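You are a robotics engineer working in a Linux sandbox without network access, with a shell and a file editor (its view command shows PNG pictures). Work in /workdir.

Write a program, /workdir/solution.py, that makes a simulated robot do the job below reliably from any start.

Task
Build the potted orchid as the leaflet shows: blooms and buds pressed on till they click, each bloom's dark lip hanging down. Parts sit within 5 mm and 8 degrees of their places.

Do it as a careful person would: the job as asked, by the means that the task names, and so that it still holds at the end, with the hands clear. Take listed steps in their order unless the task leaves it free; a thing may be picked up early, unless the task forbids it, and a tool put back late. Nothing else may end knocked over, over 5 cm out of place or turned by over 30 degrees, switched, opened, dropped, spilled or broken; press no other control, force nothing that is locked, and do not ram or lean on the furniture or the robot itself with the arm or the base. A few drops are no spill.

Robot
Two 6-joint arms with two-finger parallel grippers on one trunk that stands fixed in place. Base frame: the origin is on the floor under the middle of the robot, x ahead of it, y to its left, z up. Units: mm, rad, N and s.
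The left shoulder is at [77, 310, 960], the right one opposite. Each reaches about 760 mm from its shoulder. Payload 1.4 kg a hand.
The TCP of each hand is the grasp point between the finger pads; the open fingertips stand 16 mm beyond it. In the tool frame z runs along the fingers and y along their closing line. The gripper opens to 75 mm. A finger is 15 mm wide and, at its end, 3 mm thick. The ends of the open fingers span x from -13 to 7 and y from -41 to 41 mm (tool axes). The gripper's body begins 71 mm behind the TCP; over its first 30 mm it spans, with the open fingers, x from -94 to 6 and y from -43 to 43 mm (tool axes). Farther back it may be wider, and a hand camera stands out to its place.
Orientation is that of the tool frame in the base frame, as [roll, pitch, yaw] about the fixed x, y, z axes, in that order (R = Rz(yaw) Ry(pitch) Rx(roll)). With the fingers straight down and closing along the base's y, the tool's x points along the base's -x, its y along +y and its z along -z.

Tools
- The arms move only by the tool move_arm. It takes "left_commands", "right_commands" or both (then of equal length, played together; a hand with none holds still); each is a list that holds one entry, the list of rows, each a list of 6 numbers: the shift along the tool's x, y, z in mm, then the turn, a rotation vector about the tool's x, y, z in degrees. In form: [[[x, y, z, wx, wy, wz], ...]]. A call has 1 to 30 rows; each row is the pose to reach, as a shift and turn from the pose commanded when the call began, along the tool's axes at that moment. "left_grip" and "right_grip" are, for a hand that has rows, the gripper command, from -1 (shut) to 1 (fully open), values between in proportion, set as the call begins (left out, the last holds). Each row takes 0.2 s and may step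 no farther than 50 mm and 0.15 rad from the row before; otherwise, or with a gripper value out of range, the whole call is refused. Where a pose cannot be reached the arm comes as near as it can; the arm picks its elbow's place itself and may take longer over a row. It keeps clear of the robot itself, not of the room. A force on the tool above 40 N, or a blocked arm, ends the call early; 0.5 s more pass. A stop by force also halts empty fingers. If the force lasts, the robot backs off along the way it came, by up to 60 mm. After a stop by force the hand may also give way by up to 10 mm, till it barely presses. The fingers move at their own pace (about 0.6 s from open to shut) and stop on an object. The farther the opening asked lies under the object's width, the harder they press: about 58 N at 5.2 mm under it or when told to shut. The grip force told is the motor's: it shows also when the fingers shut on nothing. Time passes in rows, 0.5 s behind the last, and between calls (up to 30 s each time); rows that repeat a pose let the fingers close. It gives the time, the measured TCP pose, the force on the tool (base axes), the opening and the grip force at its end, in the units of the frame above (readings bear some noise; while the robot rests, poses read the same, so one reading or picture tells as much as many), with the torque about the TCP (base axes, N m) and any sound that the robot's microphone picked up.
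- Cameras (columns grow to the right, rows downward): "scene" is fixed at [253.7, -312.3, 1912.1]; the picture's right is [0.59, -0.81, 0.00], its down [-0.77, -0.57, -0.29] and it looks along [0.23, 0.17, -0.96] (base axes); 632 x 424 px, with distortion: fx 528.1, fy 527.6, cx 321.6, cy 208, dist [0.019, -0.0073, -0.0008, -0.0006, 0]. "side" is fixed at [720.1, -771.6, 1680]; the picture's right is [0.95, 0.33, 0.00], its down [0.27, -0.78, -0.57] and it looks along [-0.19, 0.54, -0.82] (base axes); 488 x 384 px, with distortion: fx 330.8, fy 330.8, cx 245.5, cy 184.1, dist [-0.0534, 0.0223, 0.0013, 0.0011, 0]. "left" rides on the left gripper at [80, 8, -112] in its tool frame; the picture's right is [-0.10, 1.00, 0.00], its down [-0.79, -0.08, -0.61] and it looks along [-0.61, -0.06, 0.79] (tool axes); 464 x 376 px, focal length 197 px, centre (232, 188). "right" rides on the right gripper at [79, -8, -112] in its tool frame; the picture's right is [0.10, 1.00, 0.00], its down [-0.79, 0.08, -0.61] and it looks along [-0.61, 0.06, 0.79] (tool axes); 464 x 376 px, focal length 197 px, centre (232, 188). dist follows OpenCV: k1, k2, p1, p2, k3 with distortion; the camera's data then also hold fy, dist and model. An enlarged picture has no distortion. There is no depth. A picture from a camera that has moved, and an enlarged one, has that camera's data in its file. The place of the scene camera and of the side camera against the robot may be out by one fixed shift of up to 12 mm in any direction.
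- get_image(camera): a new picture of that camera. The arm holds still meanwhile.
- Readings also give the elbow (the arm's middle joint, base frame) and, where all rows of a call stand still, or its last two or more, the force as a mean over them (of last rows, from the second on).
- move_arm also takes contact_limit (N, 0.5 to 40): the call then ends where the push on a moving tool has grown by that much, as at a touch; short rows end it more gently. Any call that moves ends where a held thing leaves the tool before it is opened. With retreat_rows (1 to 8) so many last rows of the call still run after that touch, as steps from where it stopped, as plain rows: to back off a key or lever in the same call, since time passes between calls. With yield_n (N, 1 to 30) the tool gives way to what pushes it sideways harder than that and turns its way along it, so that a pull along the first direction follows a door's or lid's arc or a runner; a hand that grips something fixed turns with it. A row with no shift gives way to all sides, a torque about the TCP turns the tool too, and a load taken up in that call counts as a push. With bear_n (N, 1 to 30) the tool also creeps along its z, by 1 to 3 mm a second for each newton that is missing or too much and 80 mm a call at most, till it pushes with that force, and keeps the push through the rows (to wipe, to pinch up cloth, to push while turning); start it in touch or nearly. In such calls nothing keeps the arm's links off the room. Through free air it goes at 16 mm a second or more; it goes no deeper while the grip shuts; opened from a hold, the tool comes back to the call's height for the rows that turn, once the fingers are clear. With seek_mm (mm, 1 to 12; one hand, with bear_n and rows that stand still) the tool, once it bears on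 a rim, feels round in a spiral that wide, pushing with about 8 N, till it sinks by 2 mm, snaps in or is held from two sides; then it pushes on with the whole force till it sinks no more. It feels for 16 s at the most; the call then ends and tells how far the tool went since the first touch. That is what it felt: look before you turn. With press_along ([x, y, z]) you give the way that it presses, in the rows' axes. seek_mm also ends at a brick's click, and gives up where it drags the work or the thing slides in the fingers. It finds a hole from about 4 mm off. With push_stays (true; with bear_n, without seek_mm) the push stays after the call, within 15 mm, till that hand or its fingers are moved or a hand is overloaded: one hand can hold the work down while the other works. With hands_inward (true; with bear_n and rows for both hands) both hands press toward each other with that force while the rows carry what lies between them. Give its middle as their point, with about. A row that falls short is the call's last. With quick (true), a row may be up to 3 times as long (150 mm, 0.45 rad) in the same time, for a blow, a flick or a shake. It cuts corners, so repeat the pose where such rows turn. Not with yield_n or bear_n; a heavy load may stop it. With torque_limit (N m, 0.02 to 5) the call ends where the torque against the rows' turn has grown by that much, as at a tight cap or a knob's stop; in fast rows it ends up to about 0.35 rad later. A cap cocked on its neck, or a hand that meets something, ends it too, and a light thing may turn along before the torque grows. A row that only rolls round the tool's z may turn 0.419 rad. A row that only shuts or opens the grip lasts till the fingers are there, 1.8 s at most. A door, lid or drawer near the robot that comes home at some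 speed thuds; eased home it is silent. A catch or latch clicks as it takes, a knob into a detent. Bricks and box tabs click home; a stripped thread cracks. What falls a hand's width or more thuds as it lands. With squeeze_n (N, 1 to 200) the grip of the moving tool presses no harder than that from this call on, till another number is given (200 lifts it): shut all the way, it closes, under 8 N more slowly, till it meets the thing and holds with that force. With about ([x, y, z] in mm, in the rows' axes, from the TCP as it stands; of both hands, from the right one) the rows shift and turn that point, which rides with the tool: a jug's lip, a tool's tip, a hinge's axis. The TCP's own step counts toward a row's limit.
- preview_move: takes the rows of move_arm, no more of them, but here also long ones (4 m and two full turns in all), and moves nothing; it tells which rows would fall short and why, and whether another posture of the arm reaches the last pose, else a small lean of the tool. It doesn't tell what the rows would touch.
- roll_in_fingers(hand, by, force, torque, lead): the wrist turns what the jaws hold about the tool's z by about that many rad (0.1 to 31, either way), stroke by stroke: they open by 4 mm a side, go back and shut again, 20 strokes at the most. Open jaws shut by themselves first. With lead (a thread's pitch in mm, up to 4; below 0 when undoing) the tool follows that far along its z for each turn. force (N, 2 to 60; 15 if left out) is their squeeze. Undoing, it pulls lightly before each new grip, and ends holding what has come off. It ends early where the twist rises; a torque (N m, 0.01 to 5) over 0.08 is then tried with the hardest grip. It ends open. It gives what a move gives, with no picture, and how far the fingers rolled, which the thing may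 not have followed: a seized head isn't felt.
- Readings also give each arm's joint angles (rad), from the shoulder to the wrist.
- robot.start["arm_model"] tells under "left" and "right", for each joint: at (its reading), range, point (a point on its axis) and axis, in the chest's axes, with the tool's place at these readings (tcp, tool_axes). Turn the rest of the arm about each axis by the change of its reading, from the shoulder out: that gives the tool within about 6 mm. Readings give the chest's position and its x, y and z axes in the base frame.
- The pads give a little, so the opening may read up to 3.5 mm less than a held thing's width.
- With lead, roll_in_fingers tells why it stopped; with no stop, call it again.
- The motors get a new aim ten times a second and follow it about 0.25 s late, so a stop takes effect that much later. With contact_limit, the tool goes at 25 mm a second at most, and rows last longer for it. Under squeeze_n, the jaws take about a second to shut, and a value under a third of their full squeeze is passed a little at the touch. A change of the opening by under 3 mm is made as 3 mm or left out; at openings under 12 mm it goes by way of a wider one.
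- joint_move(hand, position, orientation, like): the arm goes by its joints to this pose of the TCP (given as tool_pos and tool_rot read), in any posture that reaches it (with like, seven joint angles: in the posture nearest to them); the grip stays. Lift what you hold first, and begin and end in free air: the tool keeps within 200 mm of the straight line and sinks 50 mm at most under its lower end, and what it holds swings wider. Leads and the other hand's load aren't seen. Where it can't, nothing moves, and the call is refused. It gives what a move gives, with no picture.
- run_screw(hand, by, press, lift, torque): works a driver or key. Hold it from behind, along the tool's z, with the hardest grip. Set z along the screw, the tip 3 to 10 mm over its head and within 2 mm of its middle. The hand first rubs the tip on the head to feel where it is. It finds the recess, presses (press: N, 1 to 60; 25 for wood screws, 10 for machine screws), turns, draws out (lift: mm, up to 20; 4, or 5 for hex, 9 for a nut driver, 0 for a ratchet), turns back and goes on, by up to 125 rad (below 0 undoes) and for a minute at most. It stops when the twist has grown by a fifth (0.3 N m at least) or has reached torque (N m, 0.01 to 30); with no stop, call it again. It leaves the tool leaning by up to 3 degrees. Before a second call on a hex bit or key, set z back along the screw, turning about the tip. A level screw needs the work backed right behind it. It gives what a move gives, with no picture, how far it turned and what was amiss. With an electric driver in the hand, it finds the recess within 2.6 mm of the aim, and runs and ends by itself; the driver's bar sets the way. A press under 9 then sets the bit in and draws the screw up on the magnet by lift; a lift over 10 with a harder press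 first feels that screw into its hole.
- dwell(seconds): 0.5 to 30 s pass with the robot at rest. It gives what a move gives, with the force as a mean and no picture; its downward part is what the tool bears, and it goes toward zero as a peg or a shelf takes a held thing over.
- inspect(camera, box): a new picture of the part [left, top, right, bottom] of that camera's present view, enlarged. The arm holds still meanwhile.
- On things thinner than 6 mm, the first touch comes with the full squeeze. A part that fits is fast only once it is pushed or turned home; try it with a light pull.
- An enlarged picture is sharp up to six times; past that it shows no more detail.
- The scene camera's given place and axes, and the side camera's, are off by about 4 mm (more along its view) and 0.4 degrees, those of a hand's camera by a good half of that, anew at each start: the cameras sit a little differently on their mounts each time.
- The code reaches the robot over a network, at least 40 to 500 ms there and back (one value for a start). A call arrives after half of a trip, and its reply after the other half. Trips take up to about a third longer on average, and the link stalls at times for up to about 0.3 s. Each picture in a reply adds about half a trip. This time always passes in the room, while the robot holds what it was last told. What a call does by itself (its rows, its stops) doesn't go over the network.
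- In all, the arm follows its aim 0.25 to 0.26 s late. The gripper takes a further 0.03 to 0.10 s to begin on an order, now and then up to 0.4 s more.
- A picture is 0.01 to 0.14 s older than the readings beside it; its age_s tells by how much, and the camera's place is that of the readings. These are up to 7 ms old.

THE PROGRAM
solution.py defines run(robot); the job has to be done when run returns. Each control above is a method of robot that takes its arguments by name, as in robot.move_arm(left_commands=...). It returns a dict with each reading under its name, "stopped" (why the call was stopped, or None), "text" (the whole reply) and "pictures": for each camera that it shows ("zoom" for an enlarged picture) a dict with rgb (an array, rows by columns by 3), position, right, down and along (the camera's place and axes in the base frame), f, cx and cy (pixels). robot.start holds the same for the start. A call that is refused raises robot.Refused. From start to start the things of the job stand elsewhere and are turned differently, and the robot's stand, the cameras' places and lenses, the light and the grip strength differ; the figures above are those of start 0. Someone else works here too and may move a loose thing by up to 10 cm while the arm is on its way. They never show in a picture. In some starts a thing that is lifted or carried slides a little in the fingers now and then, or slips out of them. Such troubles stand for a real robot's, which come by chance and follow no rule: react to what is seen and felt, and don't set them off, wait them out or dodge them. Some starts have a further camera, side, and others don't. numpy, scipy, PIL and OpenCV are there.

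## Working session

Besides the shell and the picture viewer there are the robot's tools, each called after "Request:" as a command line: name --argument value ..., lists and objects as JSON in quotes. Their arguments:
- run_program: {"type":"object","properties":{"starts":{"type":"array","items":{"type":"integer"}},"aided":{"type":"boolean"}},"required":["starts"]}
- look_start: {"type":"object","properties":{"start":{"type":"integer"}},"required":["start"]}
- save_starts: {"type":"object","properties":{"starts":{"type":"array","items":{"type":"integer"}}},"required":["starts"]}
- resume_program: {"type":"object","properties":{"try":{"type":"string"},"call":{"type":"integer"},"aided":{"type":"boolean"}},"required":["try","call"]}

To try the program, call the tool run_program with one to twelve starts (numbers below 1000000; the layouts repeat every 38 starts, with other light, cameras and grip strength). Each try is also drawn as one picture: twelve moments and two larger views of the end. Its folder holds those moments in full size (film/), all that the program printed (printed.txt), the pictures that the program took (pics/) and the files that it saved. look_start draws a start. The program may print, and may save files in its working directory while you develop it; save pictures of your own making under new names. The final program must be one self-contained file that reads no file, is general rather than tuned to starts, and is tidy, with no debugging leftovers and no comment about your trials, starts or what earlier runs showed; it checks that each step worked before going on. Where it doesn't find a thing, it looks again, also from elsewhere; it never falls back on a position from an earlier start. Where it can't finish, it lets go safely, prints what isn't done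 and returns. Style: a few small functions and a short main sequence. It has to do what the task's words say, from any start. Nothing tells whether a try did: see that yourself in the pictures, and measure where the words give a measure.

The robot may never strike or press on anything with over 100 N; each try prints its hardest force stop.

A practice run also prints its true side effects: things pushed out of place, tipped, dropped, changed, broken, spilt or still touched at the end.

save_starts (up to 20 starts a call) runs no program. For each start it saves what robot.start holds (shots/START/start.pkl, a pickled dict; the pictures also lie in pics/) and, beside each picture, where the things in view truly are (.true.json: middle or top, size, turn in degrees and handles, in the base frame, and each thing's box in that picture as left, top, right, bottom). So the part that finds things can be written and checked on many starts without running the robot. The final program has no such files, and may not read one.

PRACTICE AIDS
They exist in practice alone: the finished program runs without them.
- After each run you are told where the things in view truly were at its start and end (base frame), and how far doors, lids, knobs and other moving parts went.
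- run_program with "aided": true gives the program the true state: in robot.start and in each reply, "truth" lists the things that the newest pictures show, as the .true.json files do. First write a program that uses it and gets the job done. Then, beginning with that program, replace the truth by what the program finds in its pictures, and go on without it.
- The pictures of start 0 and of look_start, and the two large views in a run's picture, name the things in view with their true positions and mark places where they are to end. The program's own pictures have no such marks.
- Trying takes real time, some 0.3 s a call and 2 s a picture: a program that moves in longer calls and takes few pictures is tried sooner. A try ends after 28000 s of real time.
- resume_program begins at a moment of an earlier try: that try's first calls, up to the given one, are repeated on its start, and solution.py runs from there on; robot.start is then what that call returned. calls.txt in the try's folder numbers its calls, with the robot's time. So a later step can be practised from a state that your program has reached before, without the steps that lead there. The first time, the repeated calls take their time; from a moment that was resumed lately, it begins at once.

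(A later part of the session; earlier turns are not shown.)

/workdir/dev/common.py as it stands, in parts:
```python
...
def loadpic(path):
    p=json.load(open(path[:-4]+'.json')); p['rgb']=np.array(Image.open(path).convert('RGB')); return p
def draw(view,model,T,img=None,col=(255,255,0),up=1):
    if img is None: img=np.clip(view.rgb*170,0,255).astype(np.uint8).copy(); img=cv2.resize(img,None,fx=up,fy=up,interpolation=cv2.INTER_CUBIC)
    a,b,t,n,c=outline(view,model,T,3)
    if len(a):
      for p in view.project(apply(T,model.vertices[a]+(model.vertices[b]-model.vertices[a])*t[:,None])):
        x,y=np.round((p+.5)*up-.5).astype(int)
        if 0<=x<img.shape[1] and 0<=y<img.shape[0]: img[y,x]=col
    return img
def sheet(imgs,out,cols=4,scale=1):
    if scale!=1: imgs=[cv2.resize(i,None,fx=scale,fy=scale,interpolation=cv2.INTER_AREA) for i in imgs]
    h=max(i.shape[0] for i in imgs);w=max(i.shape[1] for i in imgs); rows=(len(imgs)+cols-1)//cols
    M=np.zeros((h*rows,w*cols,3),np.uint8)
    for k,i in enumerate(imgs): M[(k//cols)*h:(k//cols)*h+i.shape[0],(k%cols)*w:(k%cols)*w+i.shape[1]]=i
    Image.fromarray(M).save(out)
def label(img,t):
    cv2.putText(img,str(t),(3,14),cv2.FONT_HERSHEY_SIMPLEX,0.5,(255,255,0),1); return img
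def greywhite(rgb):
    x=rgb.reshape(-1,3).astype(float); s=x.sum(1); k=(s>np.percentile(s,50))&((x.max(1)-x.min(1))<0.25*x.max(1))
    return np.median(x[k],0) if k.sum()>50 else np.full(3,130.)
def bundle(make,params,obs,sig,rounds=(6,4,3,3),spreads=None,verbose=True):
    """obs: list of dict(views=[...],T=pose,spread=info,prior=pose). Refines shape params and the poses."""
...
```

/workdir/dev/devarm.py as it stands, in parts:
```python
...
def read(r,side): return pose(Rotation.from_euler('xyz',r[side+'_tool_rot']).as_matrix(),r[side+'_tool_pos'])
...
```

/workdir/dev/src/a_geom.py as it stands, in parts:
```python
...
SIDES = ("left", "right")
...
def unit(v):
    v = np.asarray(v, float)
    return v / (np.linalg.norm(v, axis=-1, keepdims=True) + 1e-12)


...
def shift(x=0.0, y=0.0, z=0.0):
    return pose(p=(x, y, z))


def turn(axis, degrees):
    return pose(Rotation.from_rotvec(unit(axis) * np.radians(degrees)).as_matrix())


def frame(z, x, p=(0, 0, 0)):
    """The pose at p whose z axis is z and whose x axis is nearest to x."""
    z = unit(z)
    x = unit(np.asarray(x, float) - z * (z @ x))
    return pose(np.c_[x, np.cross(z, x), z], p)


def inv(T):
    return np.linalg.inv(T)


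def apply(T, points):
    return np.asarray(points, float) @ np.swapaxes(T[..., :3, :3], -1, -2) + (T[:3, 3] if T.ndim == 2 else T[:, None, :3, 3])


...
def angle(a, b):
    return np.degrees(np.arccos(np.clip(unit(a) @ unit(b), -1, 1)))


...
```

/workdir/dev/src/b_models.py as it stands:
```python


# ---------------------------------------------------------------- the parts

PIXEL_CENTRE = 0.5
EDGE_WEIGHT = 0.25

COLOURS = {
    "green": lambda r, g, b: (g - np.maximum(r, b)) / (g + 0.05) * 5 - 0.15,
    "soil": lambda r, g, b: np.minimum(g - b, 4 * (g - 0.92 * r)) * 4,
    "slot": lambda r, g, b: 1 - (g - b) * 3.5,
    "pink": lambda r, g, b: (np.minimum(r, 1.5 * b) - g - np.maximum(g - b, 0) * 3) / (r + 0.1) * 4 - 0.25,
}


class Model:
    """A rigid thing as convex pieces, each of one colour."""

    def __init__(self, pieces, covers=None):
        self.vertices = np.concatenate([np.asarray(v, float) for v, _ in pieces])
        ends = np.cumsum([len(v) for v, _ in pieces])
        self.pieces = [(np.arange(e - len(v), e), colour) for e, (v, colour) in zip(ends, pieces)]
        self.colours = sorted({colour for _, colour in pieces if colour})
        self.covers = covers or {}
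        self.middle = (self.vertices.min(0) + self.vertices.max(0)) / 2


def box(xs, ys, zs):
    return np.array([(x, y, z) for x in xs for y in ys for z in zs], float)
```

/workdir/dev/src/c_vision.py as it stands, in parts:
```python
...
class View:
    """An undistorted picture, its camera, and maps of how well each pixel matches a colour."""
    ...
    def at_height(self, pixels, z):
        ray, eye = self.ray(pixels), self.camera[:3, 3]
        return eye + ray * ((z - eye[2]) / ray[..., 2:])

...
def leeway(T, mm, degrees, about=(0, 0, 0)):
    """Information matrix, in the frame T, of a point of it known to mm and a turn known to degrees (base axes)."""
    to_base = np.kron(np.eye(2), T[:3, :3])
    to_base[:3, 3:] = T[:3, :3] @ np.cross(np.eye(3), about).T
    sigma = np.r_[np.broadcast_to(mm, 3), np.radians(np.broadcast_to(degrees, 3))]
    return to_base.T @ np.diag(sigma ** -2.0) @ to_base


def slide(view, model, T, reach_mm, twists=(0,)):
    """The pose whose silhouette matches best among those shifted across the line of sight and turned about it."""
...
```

View /workdir/pics/a.png

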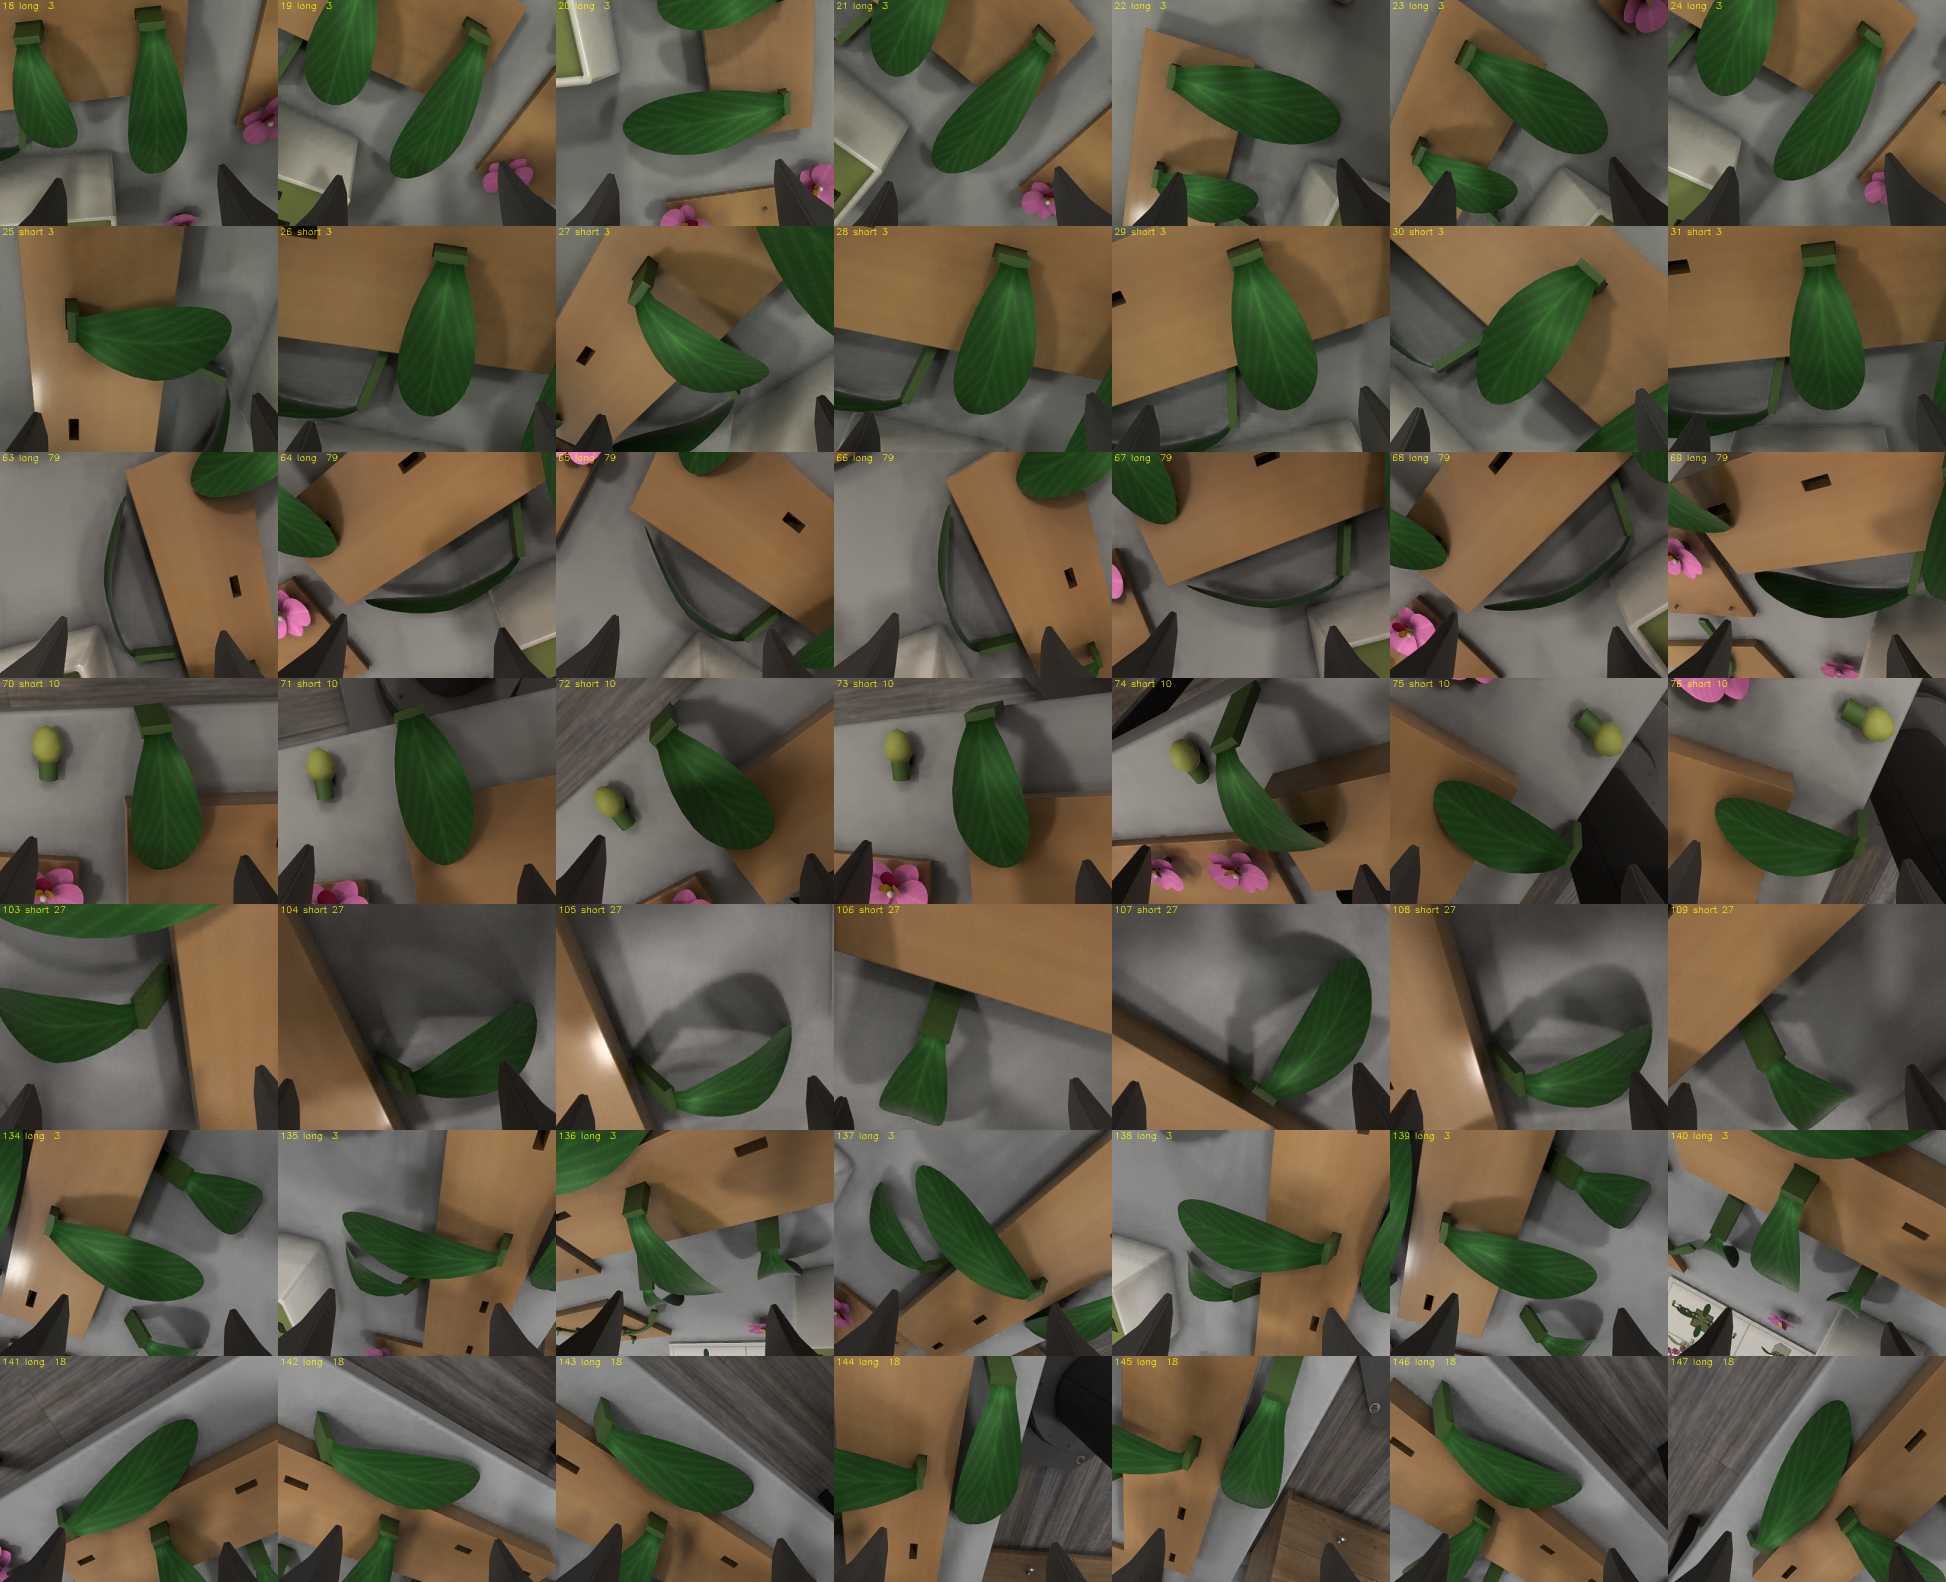

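```bash
cd /workdir; cat > dev/fitleaf.py <<'EOF'
exec(open('/workdir/dev/common.py').read())
from scipy.interpolate import PchipInterpolator
log=sum([pickle.load(open(f'/workdir/runs/008_start{s}/log.pkl','rb')) for s in (2,1)],[])
S=np.array([0,.07,.15,.25,.35,.45,.55,.65,.74,.82,.89,.94,.98,1]); KN=np.array([0,.15,.35,.55,.74,.89,.98,1])
def make(p):
    tx,ty,th,ch,x0,L,z0,h1,h2,h3,e,th2=p[:12]; w=PchipInterpolator(KN,p[12:])(S)
    mid=np.c_[x0+L*S,0*S,z0+h1*S+h2*S**2+h3*S**3]; n=np.cross(unit(np.gradient(mid,S,axis=0)),Y)
    P=[(np.r_[box([-tx,tx],[-ty,ty],[2,th]),box([ch-tx,tx-ch],[ch-ty,ty-ch],[0])],'green')]
    for sg in (1,-1):
        edge=mid+sg*w[:,None]*Y+n*(e*w[:,None])
        for i in range(len(S)-1):
            P.append((np.r_[mid[i:i+2]+n[i:i+2]*th2,mid[i:i+2]-n[i:i+2]*th2,edge[i:i+2]+.3*n[i:i+2],edge[i:i+2]-.3*n[i:i+2]],'green'))
    return Model(P)
for kind,p0,size in (('long',[2.5,7,42,1,2,114,42,58,-62,0,0.1,1, 6,11,17,20,19,14,6,1],[118,40,57]),('short',[2.5,7,42,1,2,74,42,56,-60,0,0.1,1, 6,10,15,17,16,12,5,1],[78,34,56])):
    m=make(np.array(p0,float)); obs=[]
    for l in log:
        t=l['tag']
        if not t['name'].startswith(kind+' orchid leaf'): continue
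        v=View(l['pic'],greywhite(l['pic']['rgb'])); best=None
        Rs=[turn(Z,t['yaw'])@turn(Y,t['tilt']*(1 if t['tilt']>2 else 0))] if t['tilt']<45 else [turn(Z,t['yaw']+k)@turn(X,sg*t['tilt']) for sg in (1,-1) for k in (-6,0,6)]
        for R in Rs:
            T=shift(*t['centre'])@R@shift(*-m.middle)
            T1=slide(v,m,T,25 if l['side'] in SIDES else 12,(-5,0,5)); sp=leeway(T1,4,3,m.middle) if l['side'] in SIDES else leeway(T1,4,1,m.middle)
            T,sh,_=fit(m,T1,[v],sp,(20,12,8,6))
            if best is None or sh>best['share']: best=dict(views=[v],T=T,spread=sp,prior=T1,share=sh,l=l)
        obs.append(best)
    sig=[1,1,5,.5,3,3,5,30,30,30,.3,.5]+[4]*7+[1]
    p,sg=bundle(make,p0,obs,sig,(14,10,8,6,4))
    obs=[o for o in obs if o['share']>0.55]
    p,sg=bundle(make,p,obs,sig,(4,3,3))
    m=make(p); print(kind,len(obs),p.round(2).tolist(),'\n',sg,m.vertices.min(0),m.vertices.max(0),np.ptp(m.vertices,axis=0))
    sheet([label(draw(o['views'][0],m,o['T'])[:376,:520],round(o['share'],2)) for o in obs[::2]][:12],f'/workdir/pics/{kind}.png',4,0.9)
    for o in obs:
        if o['l']['side'] not in SIDES: print(o['l']['tag']['tilt'],o['T'][:3,3],o['T'][2,:3],round(o['share'],2))
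EOF
time python3 dev/fitleaf.py
```

```text
reach 14 median miss px 0.774 share 0.696
reach 10 median miss px 0.489 share 0.855
reach 8 median miss px 0.429 share 0.872
reach 6 median miss px 0.402 share 0.874
reach 4 median miss px 0.376 share 0.872
reach 4 median miss px 0.361 share 0.881
reach 3 median miss px 0.354 share 0.876
reach 3 median miss px 0.35 share 0.877
long 35 [2.54, 7.02, 37.08, 1.03, -1.89, 116.35, 36.9, 79.59, -101.31, 22.94, 0.06, 1.3, 4.52, 11.04, 17.4, 19.87, 18.06, 12.53, 5.49, 1.36] 
 [0.05 0.06 0.29 0.32 0.13 0.26 0.28 1.06 2.1  1.35 0.   0.05 0.13 0.05 0.05 0.05 0.06 0.08 0.15 0.47] [ -2.58 -19.87   0.  ] [115.    19.87  55.76] [117.58  39.74  55.76]
79 [379.41  -5.63 749.85] [ 0.02 -0.98  0.19] 0.73
3 [327.1   89.63 744.27] [-0.05  0.    1.  ] 0.86
3 [321.49  92.54 738.41] [-0.04  0.01  1.  ] 0.89
3 [412.67 -32.08 743.36] [-0.06  0.    1.  ] 0.88
3 [419.82 -33.27 741.82] [-0.05  0.01  1.  ] 0.83
18 [377.87 -99.1  738.3 ] [-0.31  0.    0.95] 0.94
18 [ 384.55 -100.44  738.71] [-0.31 -0.    0.95] 0.94
reach 14 median miss px 0.957 share 0.648
reach 10 median miss px 0.503 share 0.869
reach 8 median miss px 0.398 share 0.898
reach 6 median miss px 0.365 share 0.899
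reach 4 median miss px 0.344 share 0.899
reach 4 median miss px 0.337 share 0.903
reach 3 median miss px 0.328 share 0.903
reach 3 median miss px 0.314 share 0.897
short 27 [2.51, 6.96, 35.88, 1.12, -1.47, 76.44, 35.29, 82.04, -105.57, 25.09, 0.03, 0.29, 3.58, 10.09, 15.08, 16.95, 15.32, 10.43, 4.05, -0.33] 
 [0.04 0.04 0.3  0.32 0.16 0.27 0.35 1.44 2.66 1.77 0.01 0.21 0.15 0.06 0.05 0.05 0.06 0.08 0.16 0.39] [ -2.51 -16.95   0.  ] [75.13 16.95 53.92] [77.63 33.9  53.92]
3 [326.31  21.8  743.99] [-0.05  0.01  1.  ] 0.85
3 [319.26  24.3  739.2 ] [-0.05  0.01  1.  ] 0.8
10 [ 258.13 -122.73  739.65] [-0.17  0.01  0.99] 0.99
10 [ 249.66 -120.17  735.38] [-0.17  0.01  0.99] 0.92
27 [467.37  27.64 739.49] [-0.46  0.    0.89] 0.92
27 [474.09  26.25 739.61] [-0.46  0.01  0.89] 0.96
real	0m8.572s
user	0m8.519s
sys	0m0.245s
```

View /workdir/pics/long.png

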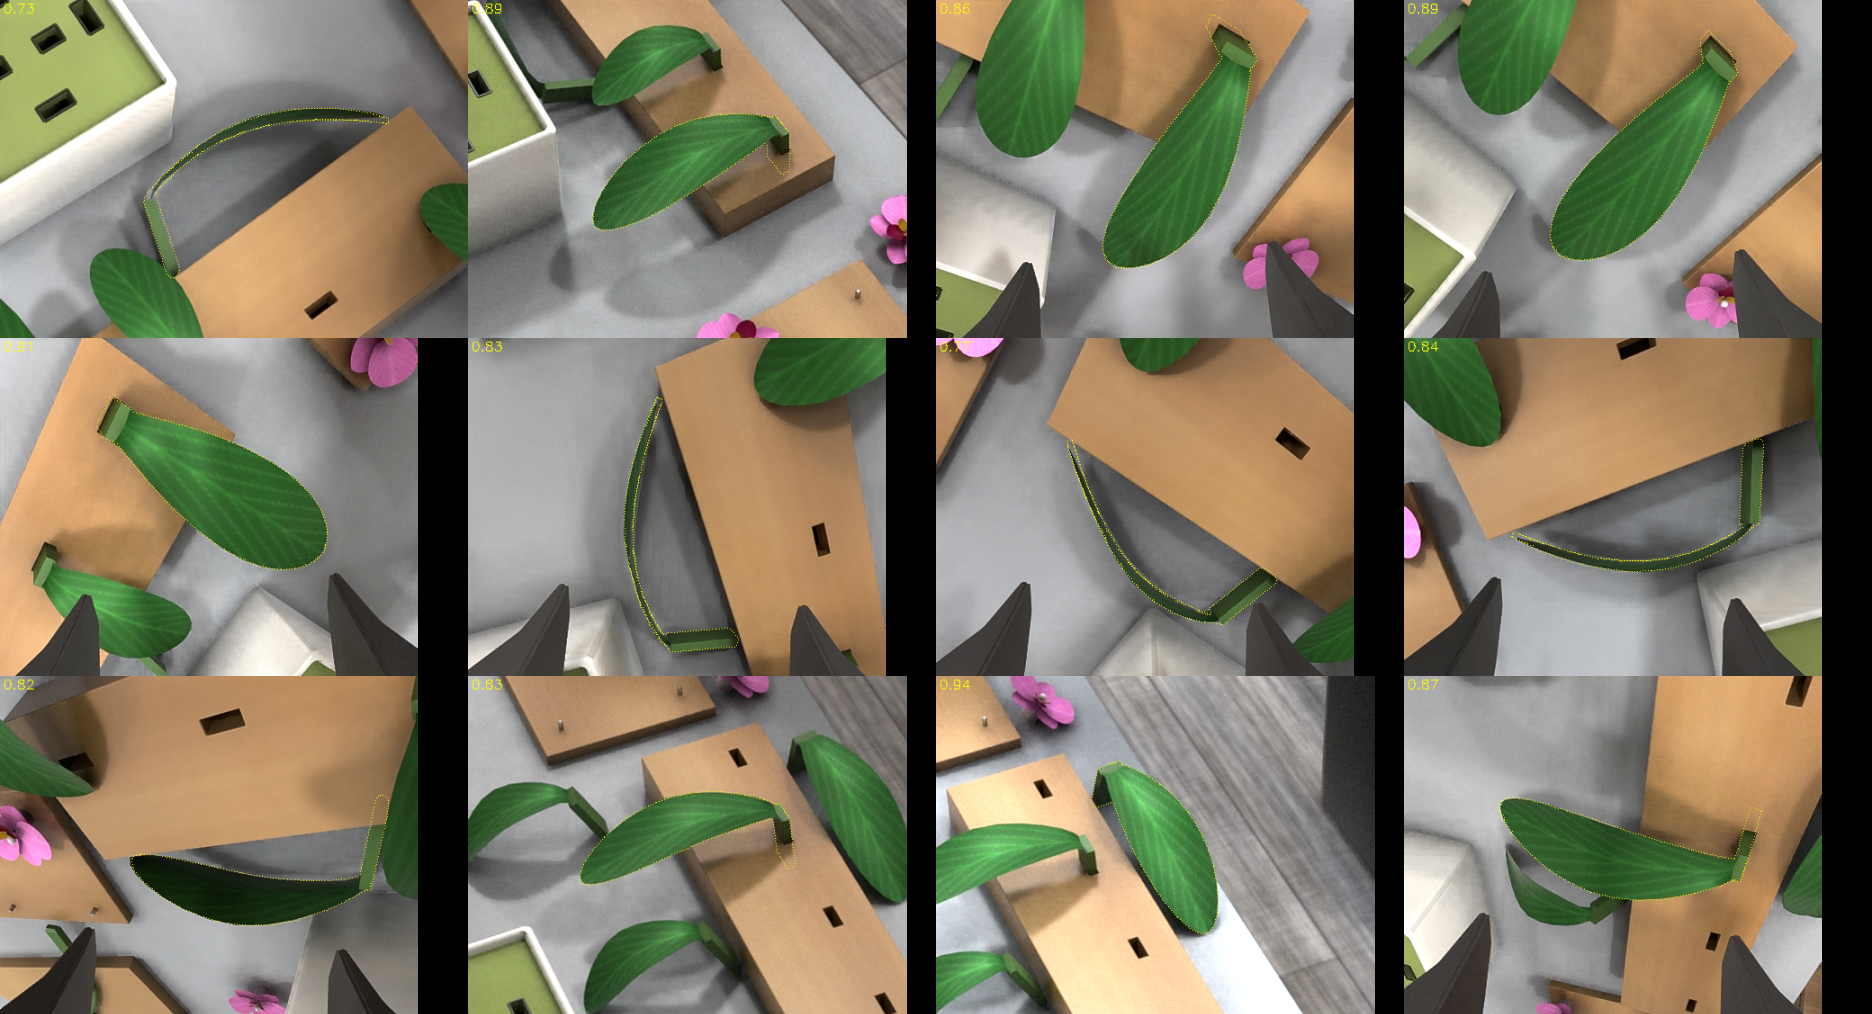

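```bash
cd /workdir; cat >> dev/src/b_models.py <<'EOF'


def ring(centre, axis, radius, n=10):
    T = frame(axis, np.array([0.31, 0.57, 0.76]), centre)
    a = np.arange(n) * 2 * np.pi / n
    return apply(T, np.c_[np.cos(a), np.sin(a), 0 * a] * radius)


def rod(a, b, radius, n=10):
    a, b = np.asarray(a, float), np.asarray(b, float)
    return np.r_[ring(a, b - a, radius, n), ring(b, b - a, radius, n)]
EOF
cat > dev/fitspike.py <<'EOF'
exec(open('/workdir/dev/common.py').read())
log=sum([pickle.load(open(f'/workdir/runs/008_start{s}/log.pkl','rb')) for s in (2,1)],[])
COLOURS['stem']=lambda r,g,b:(g-np.maximum(0.9*r,b))/(g+0.05)*6-0.45-0*r
COLOURS['stem']=lambda r,g,b:np.minimum((g-b)/(g+0.05)*6-0.3,(g-r)/(g+0.05)*5+0.7)
pts={'tall':('006',(632,0),[(1125,408),(1112,341)],[(1103,300),(1080,255),(1030,197),(990,170),(945,147),(895,135),(845,131),(800,138),(768,150)],[(1024,244),(1045,165),(956,189),(947,109),(877,163),(825,99),(766,151)]),
 'short':('007',(0,421),[(480,815),(410,787)],[(370,770),(335,742),(302,708),(272,668),(250,622),(236,575),(237,525),(250,490),(267,462)],[(323,679),(231,672),(279,602),(197,561),(277,526),(267,462)])}
from scipy.optimize import least_squares
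def centre(p,n=17):
    y0,L,k0,k1,k2,a0=p[:6]; s=np.linspace(0,1,161); a=a0+k0*s+k1*s**2+k2*s**3; am=(a[1:]+a[:-1])/2
    return np.c_[np.r_[0,np.cumsum(np.sin(am))]*L/160,y0+np.r_[0,np.cumsum(np.cos(am))]*L/160,0*s]
def make(p):
    c=centre(p); r0,r1,tx,tz,ch,cl,rc,zc0,zc1,rp,zp,rt,lt,rs,zs=p[6:21]; pegs=p[21:].reshape(-1,3); P=[]
    P.append((np.r_[box([-tx,tx],[cl,p[0]],[-tz,tz]),box([ch-tx,tx-ch],[0],[ch-tz,tz-ch])],'stem'))
    d=np.gradient(c,axis=0); rings=[ring(c[i],d[i],r0+(r1-r0)*i/160) for i in range(0,161,8)]
    P+=[(np.r_[a,b],'stem') for a,b in zip(rings,rings[1:])]
    for i,(x,y,s) in enumerate(pegs):
        P.append((rod([x,y,zc0],[x,y,zc1],rc,14),'stem'))
        P.append((np.r_[rod([x,y,zc1],[x,y,zp-lt],rp),ring([x,y,zp],Z,rt)],'stem'))
        if i<len(pegs)-1: P.append((rod([np.interp(s,np.linspace(0,p[1],161),c[:,k]) for k in range(3)],[x,y,zs],rs),'stem'))
    return Model(P)
for kind,(f,off,tang,stem,col) in pts.items():
    pic=loadpic(f'/workdir/runs/002_start0/pics/{f}_zoom.png'); v=View(pic,greywhite(pic['rgb']))
    g=lambda q,z:v.at_height(np.array(q)-off,z)
    t=g(tang,755); T=frame(Z,np.cross(t[1]-t[0],Z),t[0]); S=apply(inv(T),g(stem,755)); C=apply(inv(T),g(col,757)); y0=np.linalg.norm(t[1]-t[0])
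    sg=np.sign(S[-1,0])
    r=least_squares(lambda q:np.r_[cKDTree(centre(np.r_[y0,q,0])).query(S)[0],(centre(np.r_[y0,q,0])[-1]-C[-1])[:2],q[2:]*1],[280,sg*1.5,0,0]).x
    c=centre(np.r_[y0,r,0]); ss=cKDTree(c).query(C)[1]*r[0]/160
    p0=np.r_[y0,r,0,3,3,5,3,1.2,3,4.5,-4,4,1.6,13,0.8,1.5,2,0,np.c_[C[:,:2],ss].ravel()]
    m=make(p0); obs=[dict(views=[v],T=T,spread=leeway(T,2,0.5),prior=T,l=dict(side='scene'))]
    tr={'tall':-41,'short':12}[kind]; off=inv(shift(*{'tall':(623,249,759),'short':(757,-422,759)}[kind])@turn(Z,tr))@T
    print('truth->model',off[:3,3],np.degrees(np.arctan2(off[1,0],off[0,0])))
    for l in log:
        t=l['tag']
        if not t['name'].startswith(kind+' flower'): continue
        v=View(l['pic'],greywhite(l['pic']['rgb']))
        T1=shift(*t['centre'])@turn(Z,t['yaw'])@off
        T1=slide(v,m,T1,25 if l['side'] in SIDES else 12,(-6,-4,-2,0,2,4,6)); sp=leeway(T1,6,3,m.middle) if l['side'] in SIDES else leeway(T1,4,.5,m.middle)
        T,sh,_=fit(m,T1,[v],sp,(12,8,6))
        obs.append(dict(views=[v],T=T,spread=sp,prior=T1,share=sh,l=l))
    sig=np.r_[3,5,.3,.3,.3,.05,[1]*15,[3]*(len(p0)-21)]
    p,sg=bundle(make,p0,obs,sig,(8,6,4,4))
    obs=[o for o in obs if o['share']>0.5]
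    p,sg=bundle(make,p,obs,sig,(4,3,3))
    m=make(p); print(kind,len(obs),p[:6].round(3).tolist(),dict(zip('r0,r1,tx,tz,ch,cl,rc,zc0,zc1,rp,zp,rt,lt,rs,zs'.split(','),p[6:21].round(2).tolist())),p[21:].reshape(-1,3).round(2).tolist(),np.ptp(m.vertices,axis=0))
    c=centre(p); print('tip',c[-1],'roots',[np.round(np.linalg.norm([np.interp(s,np.linspace(0,p[1],161),c[:,k]) for k in range(2)]-np.array([x,y])),1) for x,y,s in p[21:].reshape(-1,3)])
    o=[o for o in obs if o['l']['side'] in SIDES]
    sheet([label(draw(o['views'][0],m,o['T'])[:376,:520],round(o['share'],2)) for o in o[2:10]],f'/workdir/pics/{kind}.png',4,1)
    pickle.dump(p,open(f'/workdir/dev/spike_{kind}.pkl','wb'))
EOF
time python3 dev/fitspike.py
```

```text
truth->model [  90.82 -129.86   -4.  ] -1.1911787541266938
reach 8 median miss px 0.634 share 0.685
reach 6 median miss px 0.47 share 0.762
reach 4 median miss px 0.404 share 0.801
reach 4 median miss px 0.39 share 0.817
reach 4 median miss px 0.368 share 0.864
reach 3 median miss px 0.356 share 0.863
reach 3 median miss px 0.353 share 0.861
tall 23 [42.983, 277.253, -2.308, 2.127, -1.851, 0.076] {'r0': 3.01, 'r1': 3.19, 'tx': 5.04, 'tz': 2.99, 'ch': 1.17, 'cl': 3.03, 'rc': 4.78, 'zc0': -2.79, 'zc1': 4.19, 'rp': 1.95, 'zp': 12.43, 'rt': 1.32, 'lt': 1.98, 'rs': 2.17, 'zs': -0.64} [[-38.56, 114.23, 77.7], [-17.52, 163.92, 107.56], [-71.62, 157.88, 139.82], [-68.49, 211.59, 169.14], [-114.44, 184.11, 199.69], [-138.1, 233.82, 230.92], [-177.3, 207.05, 275.65]] [187.05 238.6   15.6 ]
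tip [-175.55  205.63    0.  ] roots [np.float64(23.5), np.float64(23.6), np.float64(23.4), np.float64(24.4), np.float64(23.4), np.float64(24.4), np.float64(3.4)]
truth->model [ -86.54 -104.9    -4.  ] 1.2535882908362717
reach 8 median miss px 0.585 share 0.729
reach 6 median miss px 0.463 share 0.841
reach 4 median miss px 0.385 share 0.909
reach 4 median miss px 0.358 share 0.909
reach 4 median miss px 0.341 share 0.911
reach 3 median miss px 0.328 share 0.91
reach 3 median miss px 0.33 share 0.907
short 25 [42.509, 244.477, 2.244, -2.034, 1.804, -0.04] {'r0': 3.04, 'r1': 3.05, 'tx': 5.04, 'tz': 2.92, 'ch': 1.05, 'cl': 3.12, 'rc': 4.77, 'zc0': -2.76, 'zc1': 4.15, 'rp': 1.96, 'zp': 12.21, 'rt': 1.42, 'lt': 1.35, 'rs': 2.07, 'zs': -0.33} [[42.12, 109.62, 76.12], [25.03, 160.72, 106.72], [77.72, 148.42, 137.57], [83.5, 201.95, 167.62], [123.19, 165.83, 198.55], [160.46, 183.96, 243.81]] [170.19 206.72  15.25]
tip [158.48 182.47   0.  ] roots [np.float64(23.7), np.float64(23.5), np.float64(23.2), np.float64(24.2), np.float64(23.4), np.float64(2.9)]
real	0m9.526s
user	0m12.710s
sys	0m0.264s
```

View /workdir/pics/tall.png

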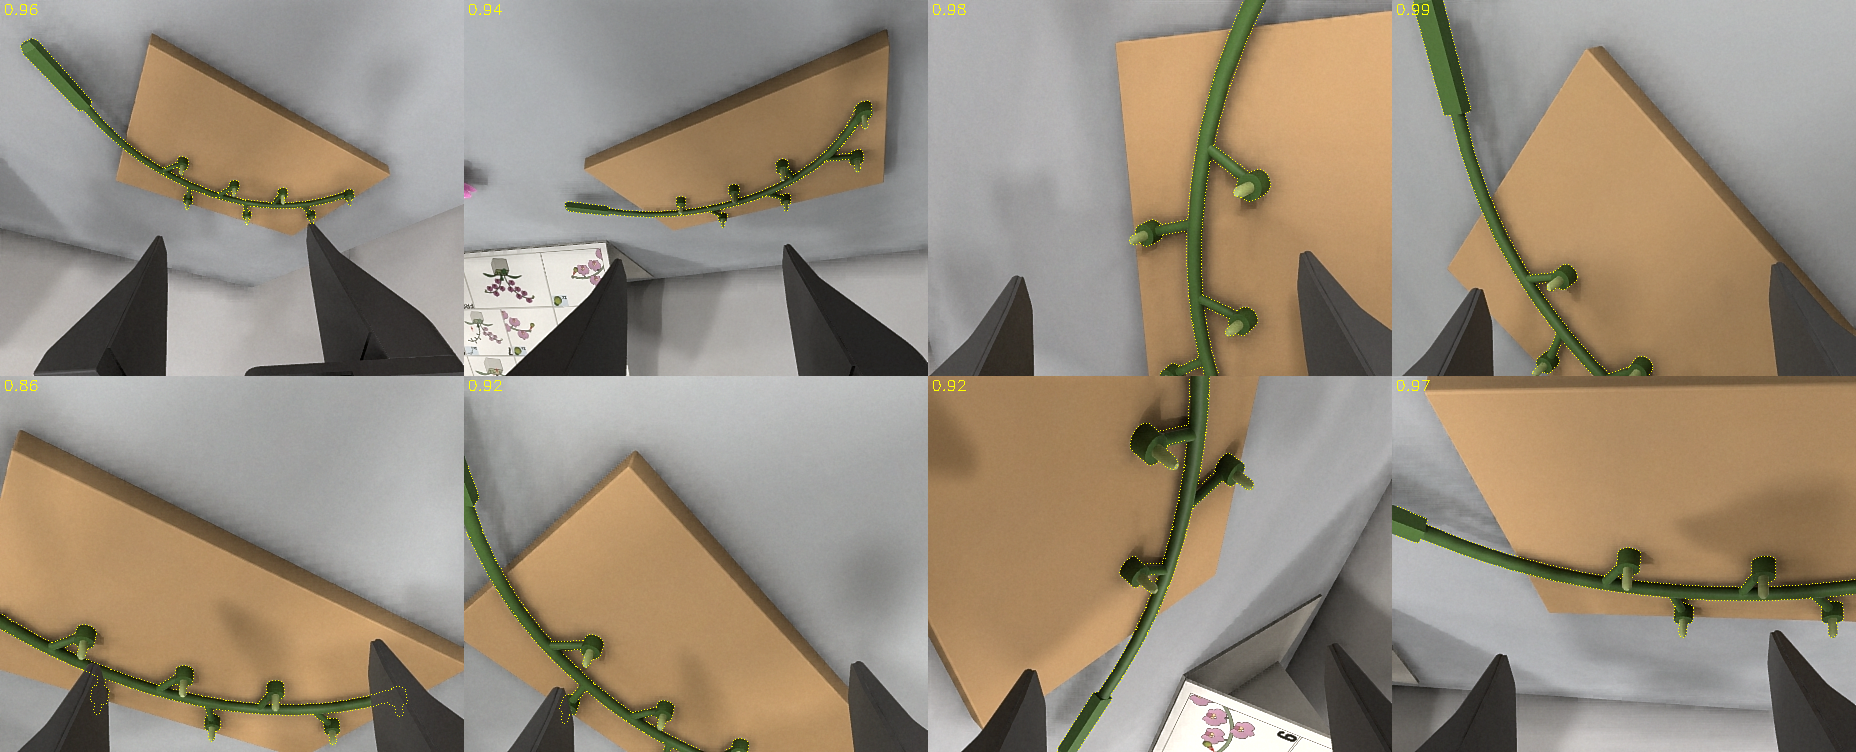

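```bash
cd /workdir; cat > dev/show.py <<'EOF'
exec(open('/workdir/dev/common.py').read())
log=sum([pickle.load(open(f'/workdir/runs/008_start{s}/log.pkl','rb')) for s in (2,1)],[])
ims=[label(cv2.convertScaleAbs(l['pic']['rgb'][30:346,70:390],alpha=1.3),f"{i} {l['tag']['name'][7:]} {l['tag']['tilt']}") for i,l in enumerate(log) if 'bloom' in l['tag']['name'] and l['side'] in SIDES]
print(len(ims))
sheet(ims[4:14]+ims[14:][::2][:8],'/workdir/pics/a.png',6,1)
EOF
python3 dev/show.py
```

```text
28
```

View /workdir/pics/a.png

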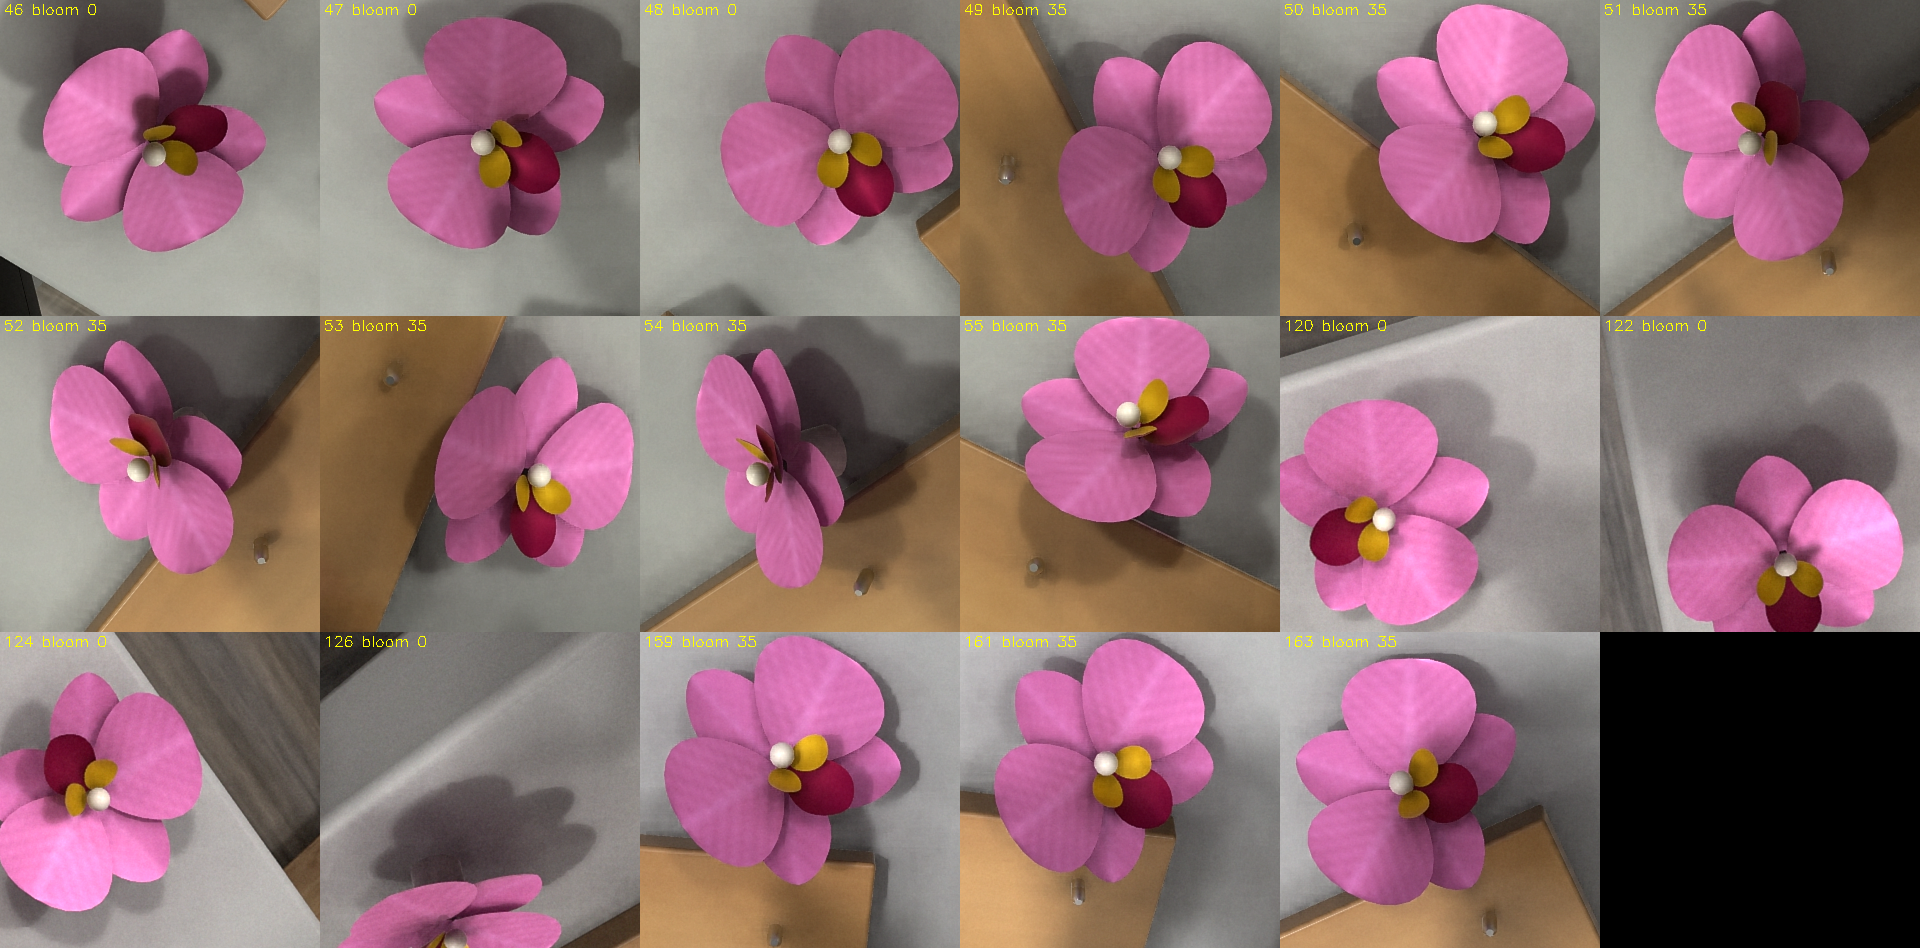

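```bash
cd /workdir; python3 - <<'EOF'
import re
s=open('dev/src/b_models.py').read()
a=s.index('COLOURS = {'); b=s.index('class Model')
s=s[:a]+'''COLOURS = {
    "leaf": lambda r, g, b: (g - np.maximum(r, b)) / (g + 0.05) * 5 - 0.3,
    "stem": lambda r, g, b: np.minimum((g - b) * 6 - 0.3 * (g + 0.05), (g - r) * 5 + 0.7 * (g + 0.05)) / (g + 0.05),
    "soil": lambda r, g, b: np.minimum(g - b, 4 * (g - 0.92 * r)) * 4,
    "slot": lambda r, g, b: 1 - (g - b) * 3.5,
    "petal": lambda r, g, b: (np.minimum(r, 1.5 * b) - g - np.maximum(g - b, 0) * 3) / (r + 0.1) * 4 - 0.25,
    "lip": lambda r, g, b: np.minimum(r - 2.6 * g, 3 * (r - 1.3 * b)) / (r + 0.08) * 2.5,
    "lobe": lambda r, g, b: np.minimum(g - 1.9 * b, 3 * (r - g)) / (g + 0.08) * 2.5,
    "column": lambda r, g, b: np.minimum(g - 0.68 * r, b - 0.45 * r) / (r + 0.08) * 5,
    "bud": lambda r, g, b: np.minimum((g - b) * 5 - 0.6 * (g + 0.05), (g - r) * 7 + 0.9 * (g + 0.05)) / (g + 0.05),
}


'''+s[b:]
s+='''

def ball(centre, radius):
    return np.concatenate([ring(np.asarray(centre) + Z * radius * np.sin(a), Z, radius * np.cos(a)) for a in np.radians([-75, -45, -15, 15, 45, 75])])
'''
open('dev/src/b_models.py','w').write(s)
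EOF
sed -i "s/'green'/'leaf'/g" dev/fitleaf.py
cat > dev/fitbloom.py <<'EOF'
exec(open('/workdir/dev/common.py').read())
log=sum([pickle.load(open(f'/workdir/runs/008_start{s}/log.pkl','rb')) for s in (2,1)],[])
def petal(phi,r0,r1,w,egg,tip,z0,z1,bow,cup,roll,side=0,n=20):
    a=np.arange(n)*2*np.pi/n; u=(1-np.cos(a))/2; c=2*u-1; v=np.sin(a)*(1+egg*c+tip*c*c)
    u=np.r_[u,.5]; v=np.r_[v,0]
    return apply(turn(Z,phi),np.c_[r0+(r1-r0)*u,side+w*v,z0+(z1-z0)*u+bow*4*u*(1-u)+cup*v*v+roll*v])
def make(p):
    q=p[:-3].reshape(5,12); P=[]
    mir=np.array([-1,1,1])
    for k,col,sym in ((0,'petal',1),(1,'petal',0),(2,'petal',1),(3,'lip',0),(4,'lobe',1)):
        r=q[k].copy()
        if not sym: r[0]=90 if k==1 else -90; r[10:]=0
        v=petal(*r); P.append((v,col))
        if sym: P.append((v*mir,col))
    P.append((ball([0,p[-3],p[-2]],p[-1]),'column'))
    return Model(P,{'petal':['lip','lobe','column'],'lip':['lobe','column'],'lobe':['column']})
p0=np.r_[10,0,21.5,11.5,.15,0,12,14,0,0,0,0, 90,0,22,7,0,-.2,11,11,0,0,0,0, -52,0,22,7,0,-.2,11,11,0,0,0,0, -90,2,14,4.5,0,0,13,17,0,0,0,0, -55,1,7.5,2.7,0,0,14,18,0,0,0,0, 1,16.8,2.2]
m=make(p0); obs=[]
for l in log:
    t=l['tag']
    if 'bloom' not in t['name']: continue
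    v=View(l['pic'],greywhite(l['pic']['rgb'])); best=None
    for az in ([0] if t['tilt']<5 else range(0,360,45)):
        T=shift(*t['centre'])@turn([np.cos(np.radians(az)),np.sin(np.radians(az)),0],t['tilt'])@turn(Z,t['yaw'])@shift(0,0,-9.5)
        T1=slide(v,m,T,22 if l['side'] in SIDES else 12); sp=leeway(T1,5,3 if t['tilt']<5 else 12,m.middle)
        T,sh,_=fit(m,T1,[v],sp,(16,10,6))
        if best is None or sh>best['share']: best=dict(views=[v],T=T,spread=sp,prior=T1,share=sh,l=l)
    obs.append(best)
sig=np.r_[np.tile([8,2,2,2,.2,.2,2,2,1,1,1,1],5),1,1,.5]
p,sg=bundle(make,p0,obs,sig,(12,10,8,6,6,4))
obs=[o for o in obs if o['share']>0.55]
for o in obs: o['prior']=o['T'] if o['l']['tag']['tilt'] else o['prior']
p,sg=bundle(make,p,obs,sig,(6,4,4,3,3))
m=make(p); print(len(obs),p[:-3].reshape(5,12).round(2).tolist(),p[-3:],m.vertices.min(0),m.vertices.max(0),np.ptp(m.vertices,axis=0))
print([(o['l']['tag']['tilt'],round(angle(o['T'][:3,2],Z)),o['T'][2,:2].round(2).tolist(),round(o['T'][2,3],1)) for o in obs if o['l']['side'] not in SIDES])
sheet([label(draw(o['views'][0],m,o['T'],col=(0,255,255))[30:346,70:390].copy(),round(o['share'],2)) for o in obs if o['l']['side'] in SIDES][2:14],'/workdir/pics/a.png',6,1)
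pickle.dump(p,open('/workdir/dev/bloom.pkl','wb'))
# bud
ZS=np.array([0,.08,.2,.35,.5,.65,.8,.92,1])
def makeb(p):
    rh,z0,z1=p[:3]
    return Model([(rod([0,0,0],[0,0,z0+1],rh,16),'bud'),(np.concatenate([ring([0,0,z0+(z1-z0)*s],Z,r,16) for s,r in zip(ZS,p[3:])]),'bud')])
p0=np.array([4.5,10,27,4,5,7,8,8,7,5.5,3,1.]); m=makeb(p0); obs=[]
for l in log:
    t=l['tag']
    if 'bud' not in t['name']: continue
    v=View(l['pic'],greywhite(l['pic']['rgb'])); best=None
    for az in range(0,360,20):
        T=shift(*t['centre'])@turn(Z,az)@turn(Y,80)@shift(0,0,-13.5)
        T1=slide(v,m,T,22 if l['side'] in SIDES else 12); sp=leeway(T1,5,(3,3,15),m.middle)
        T,sh,_=fit(m,T1,[v],sp,(16,10,6))
        if best is None or sh>best['share']: best=dict(views=[v],T=T,spread=sp,prior=T1,share=sh,l=l)
    obs.append(best)
p,sg=bundle(makeb,p0,obs,1.5,(10,8,6,4,3,3)); m=makeb(p); print(p.round(2).tolist())
sheet([label(draw(o['views'][0],m,o['T'],col=(255,0,255))[30:346,70:390].copy(),round(o['share'],2)) for o in obs if o['l']['side'] in SIDES][::2][:6],'/workdir/pics/b.png',6,1)
Image.fromarray(np.r_[np.array(Image.open('/workdir/pics/a.png')),np.array(Image.open('/workdir/pics/b.png'))]).save('/workdir/pics/a.png')
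EOF
time python3 dev/fitbloom.py
```

```text
reach 12 median miss px 1.743 share 0.573
reach 10 median miss px 0.372 share 0.88
reach 8 median miss px 0.274 share 0.926
reach 6 median miss px 0.259 share 0.934
reach 6 median miss px 0.254 share 0.94
reach 4 median miss px 0.253 share 0.949
reach 6 median miss px 0.251 share 0.945
reach 4 median miss px 0.241 share 0.952
reach 4 median miss px 0.237 share 0.944
reach 3 median miss px 0.232 share 0.948
reach 3 median miss px 0.228 share 0.948
36 [[13.99, 1.9, 22.49, 12.22, 0.21, 0.0, 13.51, 15.83, -2.32, 2.67, 0.18, -0.05], [90.0, 0.82, 21.92, 7.45, 0.07, -0.26, 10.41, 14.0, 1.33, -0.81, 0.0, 0.0], [-48.18, 0.11, 21.95, 7.52, 0.08, -0.26, 9.98, 13.42, 1.56, -0.9, 0.08, 0.05], [-90.0, 2.25, 13.91, 5.47, -0.05, -0.07, 14.81, 19.82, 1.49, -1.06, 0.0, 0.0], [-41.79, 1.02, 6.99, 2.94, 0.13, 0.08, 14.03, 19.54, 0.18, -0.38, 0.34, 0.39]] [ 0.94 16.16  2.2 ] [-22.45 -17.41   9.98] [22.45 21.92 19.82] [44.9  39.32  9.84]
[(0, 1, [0.01, -0.01], np.float64(739.7)), (0, 1, [0.01, -0.02], np.float64(736.1)), (35, 36, [-0.54, -0.23], np.float64(742.6)), (35, 35, [-0.53, -0.23], np.float64(740.5)), (0, 1, [-0.0, -0.01], np.float64(739.2)), (0, 1, [0.0, -0.02], np.float64(738.2)), (35, 35, [-0.53, -0.23], np.float64(741.9)), (35, 35, [-0.53, -0.23], np.float64(740.6))]
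reach 10 median miss px 1.125 share 0.673
reach 8 median miss px 0.436 share 0.808
reach 6 median miss px 0.402 share 0.796
reach 4 median miss px 0.322 share 0.821
reach 3 median miss px 0.343 share 0.784
reach 3 median miss px 0.278 share 0.819
[5.0, 10.28, 26.99, 5.19, 5.0, 7.32, 7.7, 7.55, 7.0, 5.11, 2.13, -0.24]
real	0m11.077s
user	0m13.783s
sys	0m0.252s
```

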